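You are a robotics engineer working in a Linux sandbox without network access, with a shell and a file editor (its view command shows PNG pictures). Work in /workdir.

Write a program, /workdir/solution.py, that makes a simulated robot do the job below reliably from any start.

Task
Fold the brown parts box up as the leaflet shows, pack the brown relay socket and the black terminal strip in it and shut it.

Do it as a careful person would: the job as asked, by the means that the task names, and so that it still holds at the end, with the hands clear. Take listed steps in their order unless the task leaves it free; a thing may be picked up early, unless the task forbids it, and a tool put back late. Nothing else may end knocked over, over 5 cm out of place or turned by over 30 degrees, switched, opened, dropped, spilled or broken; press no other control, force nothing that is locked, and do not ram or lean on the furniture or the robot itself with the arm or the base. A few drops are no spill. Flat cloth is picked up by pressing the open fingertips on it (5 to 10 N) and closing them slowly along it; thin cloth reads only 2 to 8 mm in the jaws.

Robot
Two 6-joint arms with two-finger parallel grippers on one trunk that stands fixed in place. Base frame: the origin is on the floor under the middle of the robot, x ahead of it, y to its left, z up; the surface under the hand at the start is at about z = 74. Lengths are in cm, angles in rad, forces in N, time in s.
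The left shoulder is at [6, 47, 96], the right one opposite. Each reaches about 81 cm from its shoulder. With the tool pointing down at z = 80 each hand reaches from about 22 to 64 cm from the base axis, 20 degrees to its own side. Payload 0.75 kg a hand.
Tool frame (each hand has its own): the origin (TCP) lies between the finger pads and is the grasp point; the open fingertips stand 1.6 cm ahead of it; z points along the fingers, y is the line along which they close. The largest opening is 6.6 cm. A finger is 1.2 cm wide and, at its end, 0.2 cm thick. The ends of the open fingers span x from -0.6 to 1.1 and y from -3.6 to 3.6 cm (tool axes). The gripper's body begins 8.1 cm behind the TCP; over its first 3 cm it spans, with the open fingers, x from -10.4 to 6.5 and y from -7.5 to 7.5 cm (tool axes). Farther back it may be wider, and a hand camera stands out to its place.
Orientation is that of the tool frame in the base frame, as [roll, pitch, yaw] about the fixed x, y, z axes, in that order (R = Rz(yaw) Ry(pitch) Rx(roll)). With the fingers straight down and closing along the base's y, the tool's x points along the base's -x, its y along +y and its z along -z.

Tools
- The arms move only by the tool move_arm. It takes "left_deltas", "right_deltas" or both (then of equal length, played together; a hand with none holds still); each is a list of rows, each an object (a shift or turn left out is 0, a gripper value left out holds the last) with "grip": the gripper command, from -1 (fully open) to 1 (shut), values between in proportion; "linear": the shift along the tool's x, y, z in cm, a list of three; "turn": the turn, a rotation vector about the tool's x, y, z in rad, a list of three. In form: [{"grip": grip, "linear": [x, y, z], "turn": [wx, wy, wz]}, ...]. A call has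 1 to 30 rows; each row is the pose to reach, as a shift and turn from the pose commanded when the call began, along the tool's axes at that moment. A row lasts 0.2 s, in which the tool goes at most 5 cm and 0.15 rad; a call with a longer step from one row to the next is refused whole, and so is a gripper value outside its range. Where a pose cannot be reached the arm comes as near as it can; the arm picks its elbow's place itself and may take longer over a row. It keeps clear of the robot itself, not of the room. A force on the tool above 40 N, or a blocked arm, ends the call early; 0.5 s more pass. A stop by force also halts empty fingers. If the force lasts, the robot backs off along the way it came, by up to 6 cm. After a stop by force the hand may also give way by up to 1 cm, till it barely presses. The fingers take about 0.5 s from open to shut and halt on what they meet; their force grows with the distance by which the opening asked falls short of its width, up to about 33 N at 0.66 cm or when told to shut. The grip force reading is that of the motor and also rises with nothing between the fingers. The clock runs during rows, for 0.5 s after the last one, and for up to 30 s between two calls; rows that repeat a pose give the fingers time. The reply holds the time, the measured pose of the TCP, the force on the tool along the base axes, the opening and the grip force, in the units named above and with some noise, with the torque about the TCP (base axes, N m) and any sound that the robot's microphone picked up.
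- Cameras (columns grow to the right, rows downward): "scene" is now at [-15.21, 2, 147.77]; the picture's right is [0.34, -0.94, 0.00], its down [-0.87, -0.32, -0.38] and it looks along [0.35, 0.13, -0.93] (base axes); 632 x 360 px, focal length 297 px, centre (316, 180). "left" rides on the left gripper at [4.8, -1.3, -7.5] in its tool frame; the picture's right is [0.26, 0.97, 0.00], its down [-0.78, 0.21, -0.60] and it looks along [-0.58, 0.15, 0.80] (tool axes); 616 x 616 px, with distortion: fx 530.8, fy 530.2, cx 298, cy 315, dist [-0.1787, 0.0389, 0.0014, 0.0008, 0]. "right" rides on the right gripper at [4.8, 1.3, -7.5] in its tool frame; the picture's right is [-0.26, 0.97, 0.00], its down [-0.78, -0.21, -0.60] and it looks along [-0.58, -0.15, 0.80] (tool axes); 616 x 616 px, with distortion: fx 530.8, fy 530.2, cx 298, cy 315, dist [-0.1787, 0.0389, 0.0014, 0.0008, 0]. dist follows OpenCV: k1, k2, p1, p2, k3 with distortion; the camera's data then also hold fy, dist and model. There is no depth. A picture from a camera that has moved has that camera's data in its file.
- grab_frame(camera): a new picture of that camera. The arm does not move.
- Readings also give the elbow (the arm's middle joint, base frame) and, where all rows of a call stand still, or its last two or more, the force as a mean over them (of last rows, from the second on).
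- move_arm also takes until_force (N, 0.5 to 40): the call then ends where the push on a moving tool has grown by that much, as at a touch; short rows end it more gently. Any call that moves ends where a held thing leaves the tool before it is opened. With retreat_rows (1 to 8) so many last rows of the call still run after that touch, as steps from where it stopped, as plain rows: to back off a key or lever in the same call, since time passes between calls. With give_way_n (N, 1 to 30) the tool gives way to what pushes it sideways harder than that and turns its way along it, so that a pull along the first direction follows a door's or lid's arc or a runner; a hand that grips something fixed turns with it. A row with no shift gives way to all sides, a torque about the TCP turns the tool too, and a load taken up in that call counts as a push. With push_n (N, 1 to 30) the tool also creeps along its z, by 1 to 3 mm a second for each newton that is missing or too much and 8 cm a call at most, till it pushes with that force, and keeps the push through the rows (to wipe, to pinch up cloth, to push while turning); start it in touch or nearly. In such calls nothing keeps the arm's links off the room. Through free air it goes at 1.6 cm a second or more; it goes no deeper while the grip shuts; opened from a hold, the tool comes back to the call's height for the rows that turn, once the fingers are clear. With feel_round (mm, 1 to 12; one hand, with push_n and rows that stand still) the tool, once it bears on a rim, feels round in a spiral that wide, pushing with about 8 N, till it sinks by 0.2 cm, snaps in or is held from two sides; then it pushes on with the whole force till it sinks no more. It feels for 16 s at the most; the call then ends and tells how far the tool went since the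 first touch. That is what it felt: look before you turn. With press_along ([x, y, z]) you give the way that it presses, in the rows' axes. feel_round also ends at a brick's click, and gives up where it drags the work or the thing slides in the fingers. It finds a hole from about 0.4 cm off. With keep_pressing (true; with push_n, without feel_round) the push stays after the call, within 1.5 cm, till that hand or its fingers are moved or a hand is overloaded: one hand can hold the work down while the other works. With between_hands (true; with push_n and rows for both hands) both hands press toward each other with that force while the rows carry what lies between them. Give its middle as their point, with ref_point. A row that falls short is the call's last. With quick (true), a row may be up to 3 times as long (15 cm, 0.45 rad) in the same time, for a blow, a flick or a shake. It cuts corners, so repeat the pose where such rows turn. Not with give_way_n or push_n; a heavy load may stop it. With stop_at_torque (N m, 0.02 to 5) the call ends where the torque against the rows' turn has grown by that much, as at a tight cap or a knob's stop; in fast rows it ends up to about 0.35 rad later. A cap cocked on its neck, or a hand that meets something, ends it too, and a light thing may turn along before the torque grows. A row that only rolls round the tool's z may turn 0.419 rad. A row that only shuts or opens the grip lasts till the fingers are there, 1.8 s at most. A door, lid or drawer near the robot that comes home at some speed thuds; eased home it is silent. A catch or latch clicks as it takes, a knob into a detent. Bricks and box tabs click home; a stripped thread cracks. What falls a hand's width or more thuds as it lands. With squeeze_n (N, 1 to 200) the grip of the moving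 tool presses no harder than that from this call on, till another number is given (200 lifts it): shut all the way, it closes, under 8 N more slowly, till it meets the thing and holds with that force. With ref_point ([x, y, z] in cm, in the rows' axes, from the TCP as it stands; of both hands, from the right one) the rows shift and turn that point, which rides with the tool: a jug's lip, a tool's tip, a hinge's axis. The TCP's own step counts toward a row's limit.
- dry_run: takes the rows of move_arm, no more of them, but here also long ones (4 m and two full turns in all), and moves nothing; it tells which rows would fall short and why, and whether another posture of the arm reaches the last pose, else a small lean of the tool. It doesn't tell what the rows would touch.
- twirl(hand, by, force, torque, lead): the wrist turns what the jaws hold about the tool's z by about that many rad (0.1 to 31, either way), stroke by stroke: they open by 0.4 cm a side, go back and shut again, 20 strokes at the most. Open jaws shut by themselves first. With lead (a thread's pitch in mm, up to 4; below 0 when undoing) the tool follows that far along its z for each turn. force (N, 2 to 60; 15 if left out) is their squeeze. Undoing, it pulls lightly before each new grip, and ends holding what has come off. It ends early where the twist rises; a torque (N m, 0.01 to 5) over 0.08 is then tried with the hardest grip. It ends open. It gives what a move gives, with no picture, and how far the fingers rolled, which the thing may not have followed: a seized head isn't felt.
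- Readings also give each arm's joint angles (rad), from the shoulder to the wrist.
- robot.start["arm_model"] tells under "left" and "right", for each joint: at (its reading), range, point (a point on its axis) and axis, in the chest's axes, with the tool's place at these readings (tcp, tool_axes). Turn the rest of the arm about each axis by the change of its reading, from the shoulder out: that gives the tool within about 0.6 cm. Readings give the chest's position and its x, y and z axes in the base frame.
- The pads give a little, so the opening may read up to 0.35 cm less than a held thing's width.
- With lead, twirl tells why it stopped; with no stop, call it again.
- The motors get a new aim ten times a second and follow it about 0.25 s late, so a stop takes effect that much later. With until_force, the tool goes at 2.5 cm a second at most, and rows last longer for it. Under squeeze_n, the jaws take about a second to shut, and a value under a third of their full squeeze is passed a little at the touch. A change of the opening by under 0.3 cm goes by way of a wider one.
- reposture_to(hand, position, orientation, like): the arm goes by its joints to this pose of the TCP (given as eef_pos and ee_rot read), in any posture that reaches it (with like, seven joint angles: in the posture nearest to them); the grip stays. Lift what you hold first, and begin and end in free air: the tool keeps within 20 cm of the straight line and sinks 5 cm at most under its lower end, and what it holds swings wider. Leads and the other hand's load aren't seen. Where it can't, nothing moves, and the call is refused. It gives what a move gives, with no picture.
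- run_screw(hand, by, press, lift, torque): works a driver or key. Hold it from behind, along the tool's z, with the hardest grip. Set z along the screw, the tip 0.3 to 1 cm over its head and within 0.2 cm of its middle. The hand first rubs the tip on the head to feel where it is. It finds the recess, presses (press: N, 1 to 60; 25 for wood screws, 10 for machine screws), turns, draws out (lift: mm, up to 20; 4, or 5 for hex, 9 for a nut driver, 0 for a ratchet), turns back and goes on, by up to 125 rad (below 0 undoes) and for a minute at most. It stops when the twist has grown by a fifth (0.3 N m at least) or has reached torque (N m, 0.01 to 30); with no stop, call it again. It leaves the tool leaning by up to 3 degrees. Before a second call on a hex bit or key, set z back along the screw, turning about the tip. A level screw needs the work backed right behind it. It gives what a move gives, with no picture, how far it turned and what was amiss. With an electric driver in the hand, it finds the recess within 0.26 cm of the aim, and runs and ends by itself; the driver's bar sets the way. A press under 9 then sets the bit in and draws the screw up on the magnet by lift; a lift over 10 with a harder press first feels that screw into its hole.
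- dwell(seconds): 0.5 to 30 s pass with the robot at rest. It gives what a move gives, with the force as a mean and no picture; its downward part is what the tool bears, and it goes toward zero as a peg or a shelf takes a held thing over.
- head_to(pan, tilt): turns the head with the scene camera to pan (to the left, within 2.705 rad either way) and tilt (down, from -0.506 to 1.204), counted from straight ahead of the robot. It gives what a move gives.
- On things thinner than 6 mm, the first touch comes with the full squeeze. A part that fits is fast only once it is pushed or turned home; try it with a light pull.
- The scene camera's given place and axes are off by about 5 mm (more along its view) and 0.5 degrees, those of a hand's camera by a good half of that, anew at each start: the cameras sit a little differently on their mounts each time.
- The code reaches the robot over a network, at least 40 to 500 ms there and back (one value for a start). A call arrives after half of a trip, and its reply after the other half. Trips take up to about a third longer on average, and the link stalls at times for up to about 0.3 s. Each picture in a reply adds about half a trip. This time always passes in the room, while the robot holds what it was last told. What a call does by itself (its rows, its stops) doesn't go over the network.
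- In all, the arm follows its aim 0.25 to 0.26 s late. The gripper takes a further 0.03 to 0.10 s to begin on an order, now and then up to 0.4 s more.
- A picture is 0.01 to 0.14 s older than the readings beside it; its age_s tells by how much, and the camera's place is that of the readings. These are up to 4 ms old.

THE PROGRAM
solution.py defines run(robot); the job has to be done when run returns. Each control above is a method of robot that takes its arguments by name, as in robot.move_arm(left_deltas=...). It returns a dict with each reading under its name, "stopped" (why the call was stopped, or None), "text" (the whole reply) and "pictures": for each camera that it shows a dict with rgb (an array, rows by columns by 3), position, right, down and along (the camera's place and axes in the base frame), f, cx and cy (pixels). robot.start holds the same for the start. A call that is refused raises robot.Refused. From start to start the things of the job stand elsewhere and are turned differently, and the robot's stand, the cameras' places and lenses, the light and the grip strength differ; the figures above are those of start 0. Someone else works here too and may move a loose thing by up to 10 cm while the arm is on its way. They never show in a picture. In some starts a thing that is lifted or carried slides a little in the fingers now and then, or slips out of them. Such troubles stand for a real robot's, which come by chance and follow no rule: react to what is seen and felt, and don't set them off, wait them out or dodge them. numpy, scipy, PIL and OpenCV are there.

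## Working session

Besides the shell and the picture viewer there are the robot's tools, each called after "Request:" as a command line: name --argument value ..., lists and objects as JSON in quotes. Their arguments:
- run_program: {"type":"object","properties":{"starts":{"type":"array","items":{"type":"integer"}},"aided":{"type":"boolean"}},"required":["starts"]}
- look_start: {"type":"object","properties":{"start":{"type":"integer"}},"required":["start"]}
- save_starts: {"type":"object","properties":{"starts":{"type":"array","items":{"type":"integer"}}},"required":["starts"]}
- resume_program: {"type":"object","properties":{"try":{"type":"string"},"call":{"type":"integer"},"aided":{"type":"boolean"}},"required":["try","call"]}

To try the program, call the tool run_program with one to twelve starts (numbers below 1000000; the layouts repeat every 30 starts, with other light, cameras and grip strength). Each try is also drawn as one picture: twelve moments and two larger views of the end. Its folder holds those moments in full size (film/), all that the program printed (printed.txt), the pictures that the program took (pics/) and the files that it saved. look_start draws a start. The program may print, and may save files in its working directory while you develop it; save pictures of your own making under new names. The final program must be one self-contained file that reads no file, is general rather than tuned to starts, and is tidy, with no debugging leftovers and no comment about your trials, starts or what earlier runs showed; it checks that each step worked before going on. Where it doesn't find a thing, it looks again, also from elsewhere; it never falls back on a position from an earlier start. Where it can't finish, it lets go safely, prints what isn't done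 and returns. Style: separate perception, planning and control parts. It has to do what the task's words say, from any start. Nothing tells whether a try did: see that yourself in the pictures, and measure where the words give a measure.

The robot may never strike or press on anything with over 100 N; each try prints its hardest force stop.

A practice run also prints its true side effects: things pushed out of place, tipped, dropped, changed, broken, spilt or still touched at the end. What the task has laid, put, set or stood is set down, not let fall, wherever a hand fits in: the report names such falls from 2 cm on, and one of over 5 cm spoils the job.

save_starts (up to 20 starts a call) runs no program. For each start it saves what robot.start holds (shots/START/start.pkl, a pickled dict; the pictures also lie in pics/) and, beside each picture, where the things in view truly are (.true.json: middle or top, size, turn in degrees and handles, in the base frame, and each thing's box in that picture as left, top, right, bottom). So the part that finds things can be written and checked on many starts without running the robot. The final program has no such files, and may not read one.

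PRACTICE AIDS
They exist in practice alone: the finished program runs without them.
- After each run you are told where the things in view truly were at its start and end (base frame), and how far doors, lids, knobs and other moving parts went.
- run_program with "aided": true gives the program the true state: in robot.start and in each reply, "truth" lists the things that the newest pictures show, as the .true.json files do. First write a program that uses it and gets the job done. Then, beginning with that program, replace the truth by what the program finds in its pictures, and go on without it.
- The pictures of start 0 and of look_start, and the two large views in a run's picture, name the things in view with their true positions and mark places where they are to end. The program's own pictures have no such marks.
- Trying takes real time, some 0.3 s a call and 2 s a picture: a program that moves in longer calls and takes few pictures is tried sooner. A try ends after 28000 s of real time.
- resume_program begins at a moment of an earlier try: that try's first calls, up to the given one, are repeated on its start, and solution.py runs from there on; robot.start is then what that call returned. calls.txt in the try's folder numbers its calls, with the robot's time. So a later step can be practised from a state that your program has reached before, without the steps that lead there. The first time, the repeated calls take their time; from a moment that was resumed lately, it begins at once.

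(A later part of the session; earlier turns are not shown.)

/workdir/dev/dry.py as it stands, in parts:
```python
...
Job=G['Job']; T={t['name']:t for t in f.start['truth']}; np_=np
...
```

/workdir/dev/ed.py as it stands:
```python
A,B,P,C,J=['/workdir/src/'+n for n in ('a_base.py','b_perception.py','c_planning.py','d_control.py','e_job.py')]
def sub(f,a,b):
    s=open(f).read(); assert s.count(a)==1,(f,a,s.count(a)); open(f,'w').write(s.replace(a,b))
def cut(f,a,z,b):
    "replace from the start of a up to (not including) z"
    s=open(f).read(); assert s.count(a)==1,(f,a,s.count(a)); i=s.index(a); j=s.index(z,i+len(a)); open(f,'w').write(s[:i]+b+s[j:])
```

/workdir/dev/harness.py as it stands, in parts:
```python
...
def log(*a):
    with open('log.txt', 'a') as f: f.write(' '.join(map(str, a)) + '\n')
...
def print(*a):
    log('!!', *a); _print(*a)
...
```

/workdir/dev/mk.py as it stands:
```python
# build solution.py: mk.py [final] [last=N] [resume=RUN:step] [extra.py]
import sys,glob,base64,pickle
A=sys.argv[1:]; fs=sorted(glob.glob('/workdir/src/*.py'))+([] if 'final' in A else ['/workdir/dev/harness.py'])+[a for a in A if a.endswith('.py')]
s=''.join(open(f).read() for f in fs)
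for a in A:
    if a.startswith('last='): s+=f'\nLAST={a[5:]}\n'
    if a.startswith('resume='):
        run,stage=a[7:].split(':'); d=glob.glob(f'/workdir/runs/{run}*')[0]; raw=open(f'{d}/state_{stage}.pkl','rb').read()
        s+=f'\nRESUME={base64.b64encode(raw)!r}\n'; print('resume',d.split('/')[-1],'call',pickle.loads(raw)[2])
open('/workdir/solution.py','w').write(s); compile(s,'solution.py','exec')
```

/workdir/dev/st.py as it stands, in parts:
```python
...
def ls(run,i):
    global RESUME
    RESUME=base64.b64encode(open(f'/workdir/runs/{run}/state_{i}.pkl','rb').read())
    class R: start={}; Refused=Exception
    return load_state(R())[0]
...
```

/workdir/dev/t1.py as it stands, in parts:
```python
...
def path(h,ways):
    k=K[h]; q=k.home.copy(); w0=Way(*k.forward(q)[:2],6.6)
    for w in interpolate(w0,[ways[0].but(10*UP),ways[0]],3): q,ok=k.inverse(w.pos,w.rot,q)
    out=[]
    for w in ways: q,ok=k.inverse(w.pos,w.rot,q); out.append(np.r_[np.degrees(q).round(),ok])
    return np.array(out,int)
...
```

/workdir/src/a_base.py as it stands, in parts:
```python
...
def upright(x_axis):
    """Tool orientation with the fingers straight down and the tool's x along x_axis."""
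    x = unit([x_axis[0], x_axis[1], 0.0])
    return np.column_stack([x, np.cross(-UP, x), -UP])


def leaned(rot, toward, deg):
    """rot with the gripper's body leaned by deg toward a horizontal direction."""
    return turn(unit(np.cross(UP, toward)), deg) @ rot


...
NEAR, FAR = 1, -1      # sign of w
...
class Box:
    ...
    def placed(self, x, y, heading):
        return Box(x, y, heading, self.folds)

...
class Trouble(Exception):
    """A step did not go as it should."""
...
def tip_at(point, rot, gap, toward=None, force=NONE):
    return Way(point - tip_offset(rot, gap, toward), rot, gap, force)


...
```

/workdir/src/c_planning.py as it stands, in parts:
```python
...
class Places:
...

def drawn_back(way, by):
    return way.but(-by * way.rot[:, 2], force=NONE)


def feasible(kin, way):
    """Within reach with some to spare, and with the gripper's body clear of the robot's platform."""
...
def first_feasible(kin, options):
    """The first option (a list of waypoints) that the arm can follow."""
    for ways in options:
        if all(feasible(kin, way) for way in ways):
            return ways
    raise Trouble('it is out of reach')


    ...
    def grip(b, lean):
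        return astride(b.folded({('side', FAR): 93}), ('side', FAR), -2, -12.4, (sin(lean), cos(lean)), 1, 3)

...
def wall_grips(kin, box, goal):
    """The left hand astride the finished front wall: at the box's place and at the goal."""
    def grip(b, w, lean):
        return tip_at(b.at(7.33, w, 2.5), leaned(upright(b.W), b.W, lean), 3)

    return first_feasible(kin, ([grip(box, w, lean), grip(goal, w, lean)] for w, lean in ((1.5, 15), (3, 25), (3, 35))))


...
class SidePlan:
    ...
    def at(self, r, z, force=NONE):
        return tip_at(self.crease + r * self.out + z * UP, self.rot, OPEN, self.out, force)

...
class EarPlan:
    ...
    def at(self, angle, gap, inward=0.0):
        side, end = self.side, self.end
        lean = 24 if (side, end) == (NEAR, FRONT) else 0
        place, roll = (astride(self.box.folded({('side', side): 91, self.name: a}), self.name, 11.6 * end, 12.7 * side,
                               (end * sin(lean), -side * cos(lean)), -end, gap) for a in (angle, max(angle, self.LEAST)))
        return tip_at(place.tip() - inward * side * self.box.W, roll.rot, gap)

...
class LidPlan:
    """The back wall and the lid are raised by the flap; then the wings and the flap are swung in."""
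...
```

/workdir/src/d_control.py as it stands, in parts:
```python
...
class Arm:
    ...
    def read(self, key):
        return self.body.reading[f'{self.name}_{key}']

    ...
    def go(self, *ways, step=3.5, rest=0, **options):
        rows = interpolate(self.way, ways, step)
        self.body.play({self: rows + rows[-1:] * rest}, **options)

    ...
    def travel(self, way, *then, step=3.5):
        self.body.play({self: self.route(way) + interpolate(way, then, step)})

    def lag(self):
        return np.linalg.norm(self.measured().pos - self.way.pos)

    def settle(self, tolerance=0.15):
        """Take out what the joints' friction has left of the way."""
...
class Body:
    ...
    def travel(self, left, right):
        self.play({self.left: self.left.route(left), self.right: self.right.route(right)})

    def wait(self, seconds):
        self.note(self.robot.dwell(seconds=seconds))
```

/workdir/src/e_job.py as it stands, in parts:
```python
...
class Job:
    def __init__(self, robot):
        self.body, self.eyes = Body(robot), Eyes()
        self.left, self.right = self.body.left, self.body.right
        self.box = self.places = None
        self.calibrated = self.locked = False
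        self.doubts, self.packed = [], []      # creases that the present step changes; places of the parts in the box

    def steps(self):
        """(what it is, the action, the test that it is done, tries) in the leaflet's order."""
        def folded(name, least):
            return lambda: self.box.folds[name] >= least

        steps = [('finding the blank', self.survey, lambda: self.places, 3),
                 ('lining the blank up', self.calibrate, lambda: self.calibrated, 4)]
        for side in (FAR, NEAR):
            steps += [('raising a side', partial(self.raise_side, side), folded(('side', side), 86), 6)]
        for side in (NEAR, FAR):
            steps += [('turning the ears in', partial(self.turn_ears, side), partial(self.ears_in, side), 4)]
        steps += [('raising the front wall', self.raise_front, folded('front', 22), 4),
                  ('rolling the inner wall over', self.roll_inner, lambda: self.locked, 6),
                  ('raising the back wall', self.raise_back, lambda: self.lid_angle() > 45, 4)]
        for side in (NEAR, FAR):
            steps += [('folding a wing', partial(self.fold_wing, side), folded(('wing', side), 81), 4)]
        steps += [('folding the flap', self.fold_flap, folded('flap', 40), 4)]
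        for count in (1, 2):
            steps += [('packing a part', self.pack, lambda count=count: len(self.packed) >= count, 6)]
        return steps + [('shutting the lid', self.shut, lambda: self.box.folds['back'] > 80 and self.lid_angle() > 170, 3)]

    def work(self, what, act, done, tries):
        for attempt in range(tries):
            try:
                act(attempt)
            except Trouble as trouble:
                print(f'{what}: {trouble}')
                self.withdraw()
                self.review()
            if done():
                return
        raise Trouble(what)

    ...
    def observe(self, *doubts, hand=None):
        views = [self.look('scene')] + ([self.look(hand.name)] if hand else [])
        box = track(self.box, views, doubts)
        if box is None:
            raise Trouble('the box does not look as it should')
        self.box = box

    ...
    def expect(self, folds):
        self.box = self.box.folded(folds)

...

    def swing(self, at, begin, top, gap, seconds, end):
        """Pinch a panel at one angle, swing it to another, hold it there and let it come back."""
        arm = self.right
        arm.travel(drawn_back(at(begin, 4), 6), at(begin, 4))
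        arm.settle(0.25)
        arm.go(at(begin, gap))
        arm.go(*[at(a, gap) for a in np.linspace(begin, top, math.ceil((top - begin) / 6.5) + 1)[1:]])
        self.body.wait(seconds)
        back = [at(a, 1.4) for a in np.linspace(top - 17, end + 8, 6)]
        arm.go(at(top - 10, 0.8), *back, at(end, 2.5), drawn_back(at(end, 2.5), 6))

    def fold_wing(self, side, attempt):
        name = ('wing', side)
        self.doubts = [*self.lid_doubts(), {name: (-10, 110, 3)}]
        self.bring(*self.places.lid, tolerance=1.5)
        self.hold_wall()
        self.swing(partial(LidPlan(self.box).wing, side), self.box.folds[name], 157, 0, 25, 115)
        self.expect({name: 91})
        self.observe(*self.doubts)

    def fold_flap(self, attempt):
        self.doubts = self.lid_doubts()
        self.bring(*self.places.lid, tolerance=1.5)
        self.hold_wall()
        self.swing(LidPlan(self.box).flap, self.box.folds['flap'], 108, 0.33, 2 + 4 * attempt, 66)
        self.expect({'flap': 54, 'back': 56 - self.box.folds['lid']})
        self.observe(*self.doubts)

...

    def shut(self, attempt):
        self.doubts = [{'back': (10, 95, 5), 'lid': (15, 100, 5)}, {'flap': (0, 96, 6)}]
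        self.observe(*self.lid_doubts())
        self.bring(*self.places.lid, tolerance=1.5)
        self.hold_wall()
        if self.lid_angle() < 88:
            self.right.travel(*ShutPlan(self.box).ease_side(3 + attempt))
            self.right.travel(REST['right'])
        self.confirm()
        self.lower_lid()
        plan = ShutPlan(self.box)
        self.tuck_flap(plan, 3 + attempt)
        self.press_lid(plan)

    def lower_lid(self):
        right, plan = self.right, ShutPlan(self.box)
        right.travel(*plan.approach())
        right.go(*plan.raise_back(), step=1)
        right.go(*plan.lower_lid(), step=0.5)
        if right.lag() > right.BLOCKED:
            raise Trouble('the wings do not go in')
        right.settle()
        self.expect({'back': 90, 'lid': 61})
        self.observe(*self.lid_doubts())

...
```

```bash
cd /workdir
grep -h "fold_wing+r" runs/06[45]_start*/log.txt | grep -o "wN[0-9]*[+-][0-9]*" | sort | uniq -c
python3 - <<'E'
exec(open('/workdir/dev/ed.py').read())
cut(J,"    def swing(self, at","    def fold_wing",'''    def swing(self, at, angles, gaps, seconds):
        """Pinch a panel at the first angle, hold it at the second and let it go at the third; gaps are for there and back."""
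        arm, (begin, top, end) = self.right, angles
        arm.travel(drawn_back(at(begin, 4), 6), at(begin, 4))
        arm.settle(0.25)
        arm.go(at(begin, gaps[0]))
        arm.go(*[at(a, gaps[0]) for a in arc(begin, top)])
        self.body.wait(seconds)
        arm.go(*[at(a, gaps[1]) for a in arc(top, end)])
        arm.go(at(end, 2.8), rest=2)
        arm.go(drawn_back(arm.way, 6))

''')
sub(J,'''        self.swing(partial(LidPlan(self.box).wing, side), self.box.folds[name], 157, 0, 25, 115)
        self.expect({name: 91})
        self.observe(*self.doubts)''','''        self.swing(partial(LidPlan(self.box).wing, side), (self.box.folds[name], 157, 102), (0, 0), 25)
        self.expect({name: 91})
        self.observe(*self.doubts, hand=self.right)''')
sub(J,"self.swing(LidPlan(self.box).flap, self.box.folds['flap'], 108, 0.33, 2 + 4 * attempt, 66)","self.swing(LidPlan(self.box).flap, (self.box.folds['flap'], 108, 66), (0.33, 1.4), 2 + 4 * attempt)")
sub(P,'''def drawn_back(way, by):''','''def arc(begin, end):
    """The angles on the way from one to another."""
    return np.linspace(begin, end, math.ceil(abs(end - begin) / 6.5) + 1)[1:]


def drawn_back(way, by):''')
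sub(J,'''        def folded(name, least):
            return lambda: self.box.folds[name] >= least

        steps = [('finding''','''        steps = [('finding''')
sub(J,"folded(('side', side), 86), 6)]","partial(self.is_folded, ('side', side), 86), 6)]")
sub(J,"folded('front', 22), 4)","partial(self.is_folded, 'front', 22), 4)")
sub(J,'''        for side in (NEAR, FAR):
            steps += [('folding a wing', partial(self.fold_wing, side), folded(('wing', side), 81), 4)]
        steps += [('folding the flap', self.fold_flap, folded('flap', 40), 4)]
''','''        steps += self.lid_steps()
''')
sub(J,'''    def work(self, what''','''    def lid_steps(self):
        return [*[('folding a wing', partial(self.fold_wing, side), partial(self.is_folded, ('wing', side), 85), 4) for side in (NEAR, FAR)],
                ('folding the flap', self.fold_flap, partial(self.is_folded, 'flap', 40), 4)]

    def is_folded(self, name, least):
        return self.box.folds[name] >= least

    def work(self, what''')
sub(J,"self.calibrated = self.locked = False","self.calibrated = self.locked = self.jammed = False")
sub(J,'''    def shut(self, attempt):
''','''    def shut(self, attempt):
        if self.jammed:
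            for step in self.lid_steps():
                self.work(*step)
''')
sub(J,'''        if right.lag() > right.BLOCKED:
            raise Trouble('the wings''','''        self.jammed = right.lag() > right.BLOCKED
        if self.jammed:
            raise Trouble('the wings''')
E
cat > tmp/wg.py <<'E'
import sys; sys.path.insert(0,'/workdir/dev')
from st import *
job=ls('063_start47',14); kin=job.left.kin
for h in (70,90,110):
    print('heading',h)
    for y in (0,-5,-10,-15,-20,-25):
        row=''
        for x in range(25,50,2):
            b=job.box.placed(x,y,h); ok=[(w,lean) for w,lean in ((1.5,15),(3,25),(3,35),(0,0),(-3,0),(-5,-12),(-5,15),(-5,30),(6,25),(6,40)) if feasible(kin,tip_at(b.at(7.33,w,2.5),leaned(upright(b.W),b.W,lean),3))]
            old=[o for o in ok if o in ((1.5,15),(3,25),(3,35))]
            row+=' O' if old else (' n' if ok else ' .')
        print(y,row)
E
python3 tmp/wg.py; cat dev/dry.py | head -50
```

```text
      1 wN91-1
      1 wN91-2
      2 wN92-1
      3 wN92-2
      3 wN92-3
      1 wN92-4
      1 wN93-1
heading 70
0  n O O O O O O O O O O O O
-5  n O O O O O O O O O O O O
-10  n O O O O O O O O O O O O
-15  n O O O O O O O O O O O O
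-20  . . O O O O O O n n n . .
-25  . . . . . . . . . . . . .
heading 90
0  n n n O O O O O O O O O O
-5  n n n O O O O O O O O O O
-10  n n n O O O O O O O O O O
-15  n n n O O O O O O O n n .
-20  . . . . . . . . . . . . .
-25  . . . . . . . . . . . . .
heading 110
0  n n n n O O O O O O O O O
-5  n n n n O O O O O O O O O
-10  n n n n O O O O O O . . .
-15  n n n . . . . . . . . . .
-20  . . . . . . . . . . . . .
-25  . . . . . . . . . . . . .
# offline stand-in: arm follows exactly; catches crashes, unreachable poses, near collisions
import sys,pickle,json,numpy as np,os,io,contextlib
src=open('/workdir/solution.py').read(); G={'__name__':'sol'}; exec(src,G); G['RESUME']=None
from scipy.spatial.transform import Rotation as Rot
G['Arm'].STIFFNESS=G['Arm'].STIFFNESS*1e6; G['Arm'].FRICTION=G['Arm'].SAG=G['Arm'].LOAD_FRICTION=np.zeros(6)
n=sys.argv[1]; os.makedirs('/workdir/tmp/dry',exist_ok=True); os.chdir('/workdir/tmp/dry')
BOX={'rail':((-2,2),(-7.5,7.5),(-10.5,-7.8)),'motor':((-2.6,2.6),(-3.4,3.4),(-23,-10.5)),'cam':((4,6.5),(0.1,2.5),(-9.4,-7)),'stalk':((2,5),(0,1.8),(-10.2,-8.8)),'d405':((-11,-7),(-2.5,2.5),(-14,-9.4)),'brk':((-7,-2.5),(-1.5,1.5),(-14.5,-12))}
def grid(b): return np.stack(np.meshgrid(*[np.linspace(a,c,max(2,int((c-a)/1.5)+1)) for a,c in b]),-1).reshape(-1,3)
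PTS={k:grid(b) for k,b in BOX.items()}; NAMES=np.concatenate([[k]*len(v) for k,v in PTS.items()]); ALL=np.vstack(list(PTS.values()))
def fing(g):
    return np.array([[x,s*y,1.6-d] for d in np.arange(0,9.5,1.0) for s in(1,-1) for x in(-.15-.41*min(d,7),.7+.26*min(d,7)) for y in(g/2+.07*d,g/2+.2+.43*min(d,6))])
def sdf(P,b):
    b=np.array(b); d=np.abs(P-b.mean(1))-(b[:,1]-b[:,0])/2; return np.linalg.norm(np.maximum(d,0),axis=1)+np.minimum(d.max(1),0)
def LINE():
    f=sys._getframe()
    while f:
        if f.f_code.co_name in vars(G['Job']) and isinstance(f.f_locals.get('self'),G['Job']): return '['+src.split('\n')[f.f_lineno-1].strip()[:50]+']'
        f=f.f_back
FOOT=float(os.environ.get('FOOT',52))
class Fake:
    class Refused(Exception): pass
    def __init__(s):
        s.start=pickle.load(open(f'/workdir/shots/{n}/start.pkl','rb'))
        T={t['name']:t for c in('scene','right','left') for t in json.load(open(f'/workdir/shots/{n}/pics/000_{c}.true.json'))['things']}
        s.start['truth']=list(T.values()); s.cur=dict(s.start); s.K={h:G['Kinematics'](s.start['arm_model'][h]) for h in('left','right')}; s.calls=0
        s.st={h:(np.array(s.cur[h+'_eef_pos']),Rot.from_euler('xyz',s.cur[h+'_ee_rot']).as_matrix(),6.6,np.array(s.cur[h+'_joint angles'])[G['JOINTS']]) for h in s.K}
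    def check(s,hs):
        out={}
        def note(k,d,names):
            i=d.argmin(); k=k+':'+names[i]
            if d[i]<out.get(k,9): out[k]=d[i]
        W={}
        for h,(p,R,g,q) in s.st.items():
            F=fing(g); J=s.K[h].chain(q)[3]; arm=np.linspace(J[3]+(J[3]-J[4])*1.5,J[4],12)
            W[h]=(np.vstack([np.vstack([ALL*[1,1 if h=='right' else -1,1],F])@R.T+p,arm]),np.r_[NAMES,['finger']*len(F),['arm']*12],np.r_[np.zeros(len(ALL)+len(F)),np.full(12,3.5)])
        for h in hs:
            P,N,r=W[h]; o='left' if h=='right' else 'right'; p,R,g,q=s.st[o]; Q=(P-p)@R*[1,1 if o=='right' else -1,1]; nf=N!='finger'
            for k,b in BOX.items(): note(f'{h[0]}~{k}',sdf(Q,b)-r,N)
            note(f'{h[0]}~fing',np.linalg.norm(P[:,None]-W[o][0][W[o][1]=='finger'],axis=2).min(1)-r,N)
            note(f'{h[0]}~arm',np.linalg.norm(P[:,None]-W[o][0][W[o][1]=='arm'],axis=2).min(1)-r-3.5,N)
            note(h[0]+'~plat',sdf(P,((-50,17.5),(-70,70),(78,84)))-r,N); note(h[0]+'~table',(P[:,2]-74-r)[nf],N[nf])
            note(h[0]+'~leaf',np.where(P[:,2]<102,(FOOT+(P[:,2]-74)*19.3/26.5-P[:,0])*.81,9)-r,N)
            for k in('brown relay socket','black terminal strip'):
                if k in T and 'pack' not in G['where'](): note(h[0]+'~part',sdf(P-[*T[k]['centre'][:2],0],((-2.7,2.7),(-2.7,2.7),(74,76.8)))-r,N)
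            job=G.get('JOB')
            if job and job.box:
                for k,(rot,sh) in job.box.frames().items():
                    if abs(rot[2,2])>0.999 and sh[2]<74.3: continue
                    O=np.array(G['PANELS'][k][3]); b=((O[:,0].min(),O[:,0].max()),(O[:,1].min(),O[:,1].max()),(-.15,.15))
                    note(f'{h[0]}~{G["short"](k)}',(sdf((P-sh)@rot,b)-r)[nf],N[nf])
```

```bash
cd /workdir && python3 - <<'E'
exec(open('/workdir/dev/ed.py').read())
sub(P,'''    return first_feasible(kin, ([grip(box, w, lean), grip(goal, w, lean)] for w, lean in ((1.5, 15), (3, 25), (3, 35))))''','''    options = ((1.5, 15), (3, 25), (3, 35), (-2, 15), (-4.5, 15))
    return first_feasible(kin, ([grip(box, w, lean), grip(goal, w, lean)] for w, lean in options))''')
E
cat > tmp/wg.py <<'E'
import sys; sys.path.insert(0,'/workdir/dev')
from st import *
job=ls('063_start47',14); kin=job.left.kin
for h in (70,90,110):
    print('heading',h)
    for y in (0,-10,-15):
        row=''
        for x in range(25,50,2):
            b=job.box.placed(x,y,h)
            try: wall_grips(kin,b,b.placed(35.5,-10,90)); row+=' O'
            except Trouble: row+=' .'
        print(y,row)
E
python3 tmp/wg.py
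cat > dev/inject.py <<'E'

SEEN = set()
def once(key):
    if key in SEEN: return False
    SEEN.add(key); return True
def INJ(self): return int(round(self.body.robot.start['left_eef_pos'][0] * 100)) % 4
_fw, _sw = Job.fold_wing, Job.swing
WEAK = [False]
def swing(self, at, angles, gaps, seconds):
    _sw(self, at, (angles[0], 133, 95) if WEAK[0] else angles, gaps, 8 if WEAK[0] else seconds)
def fold_wing(self, side, attempt):
    WEAK[0] = (INJ(self), side) in ((0, FAR), (1, NEAR)) and once('wing')
    _fw(self, side, attempt)
    if WEAK[0]: log('INJECTED weak wing', side); self.expect({('wing', side): 90})
    WEAK[0] = False
Job.fold_wing, Job.swing = fold_wing, swing
E
python3 dev/mk.py && TOL=0.7 python3 dev/dry.py 3 | grep -v "fold_wing.* r~fl" | tail -20; python3 dev/mk.py dev/inject.py
```

```text
heading 70
0  O O O O O O O O O O O O O
-10  O O O O O O O O O O O O O
-15  O O O O O O O O O O O O O
heading 90
0  O O O O O O O O O O O O O
-10  O O O O O O O O O O O O O
-15  O O O O O O O O O O . . .
heading 110
0  . O O O O O O O O O O O O
-10  . O O O O O O O O O . . .
-15  . O O . . . . . . . . . .
!! 100 turn_ears [arm.go(*plan.leave())] r~d405:rail=0.5
!! 200 lower_lid<shut [right.go(*plan.raise_back(), step=1)] r~li:brk=-0.1 r~li:d405=-0.1 r~li:rail=-0.1 r~li:stalk=-0.1
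!! 201 lower_lid<shut [right.go(*plan.lower_lid(), step=0.5)] r~fl:arm=-0.3 r~li:motor=-0.1 r~fl:motor=-0.1 r~li:rail=-0.1
!! DONE
dry end t 634.1 calls 212
```

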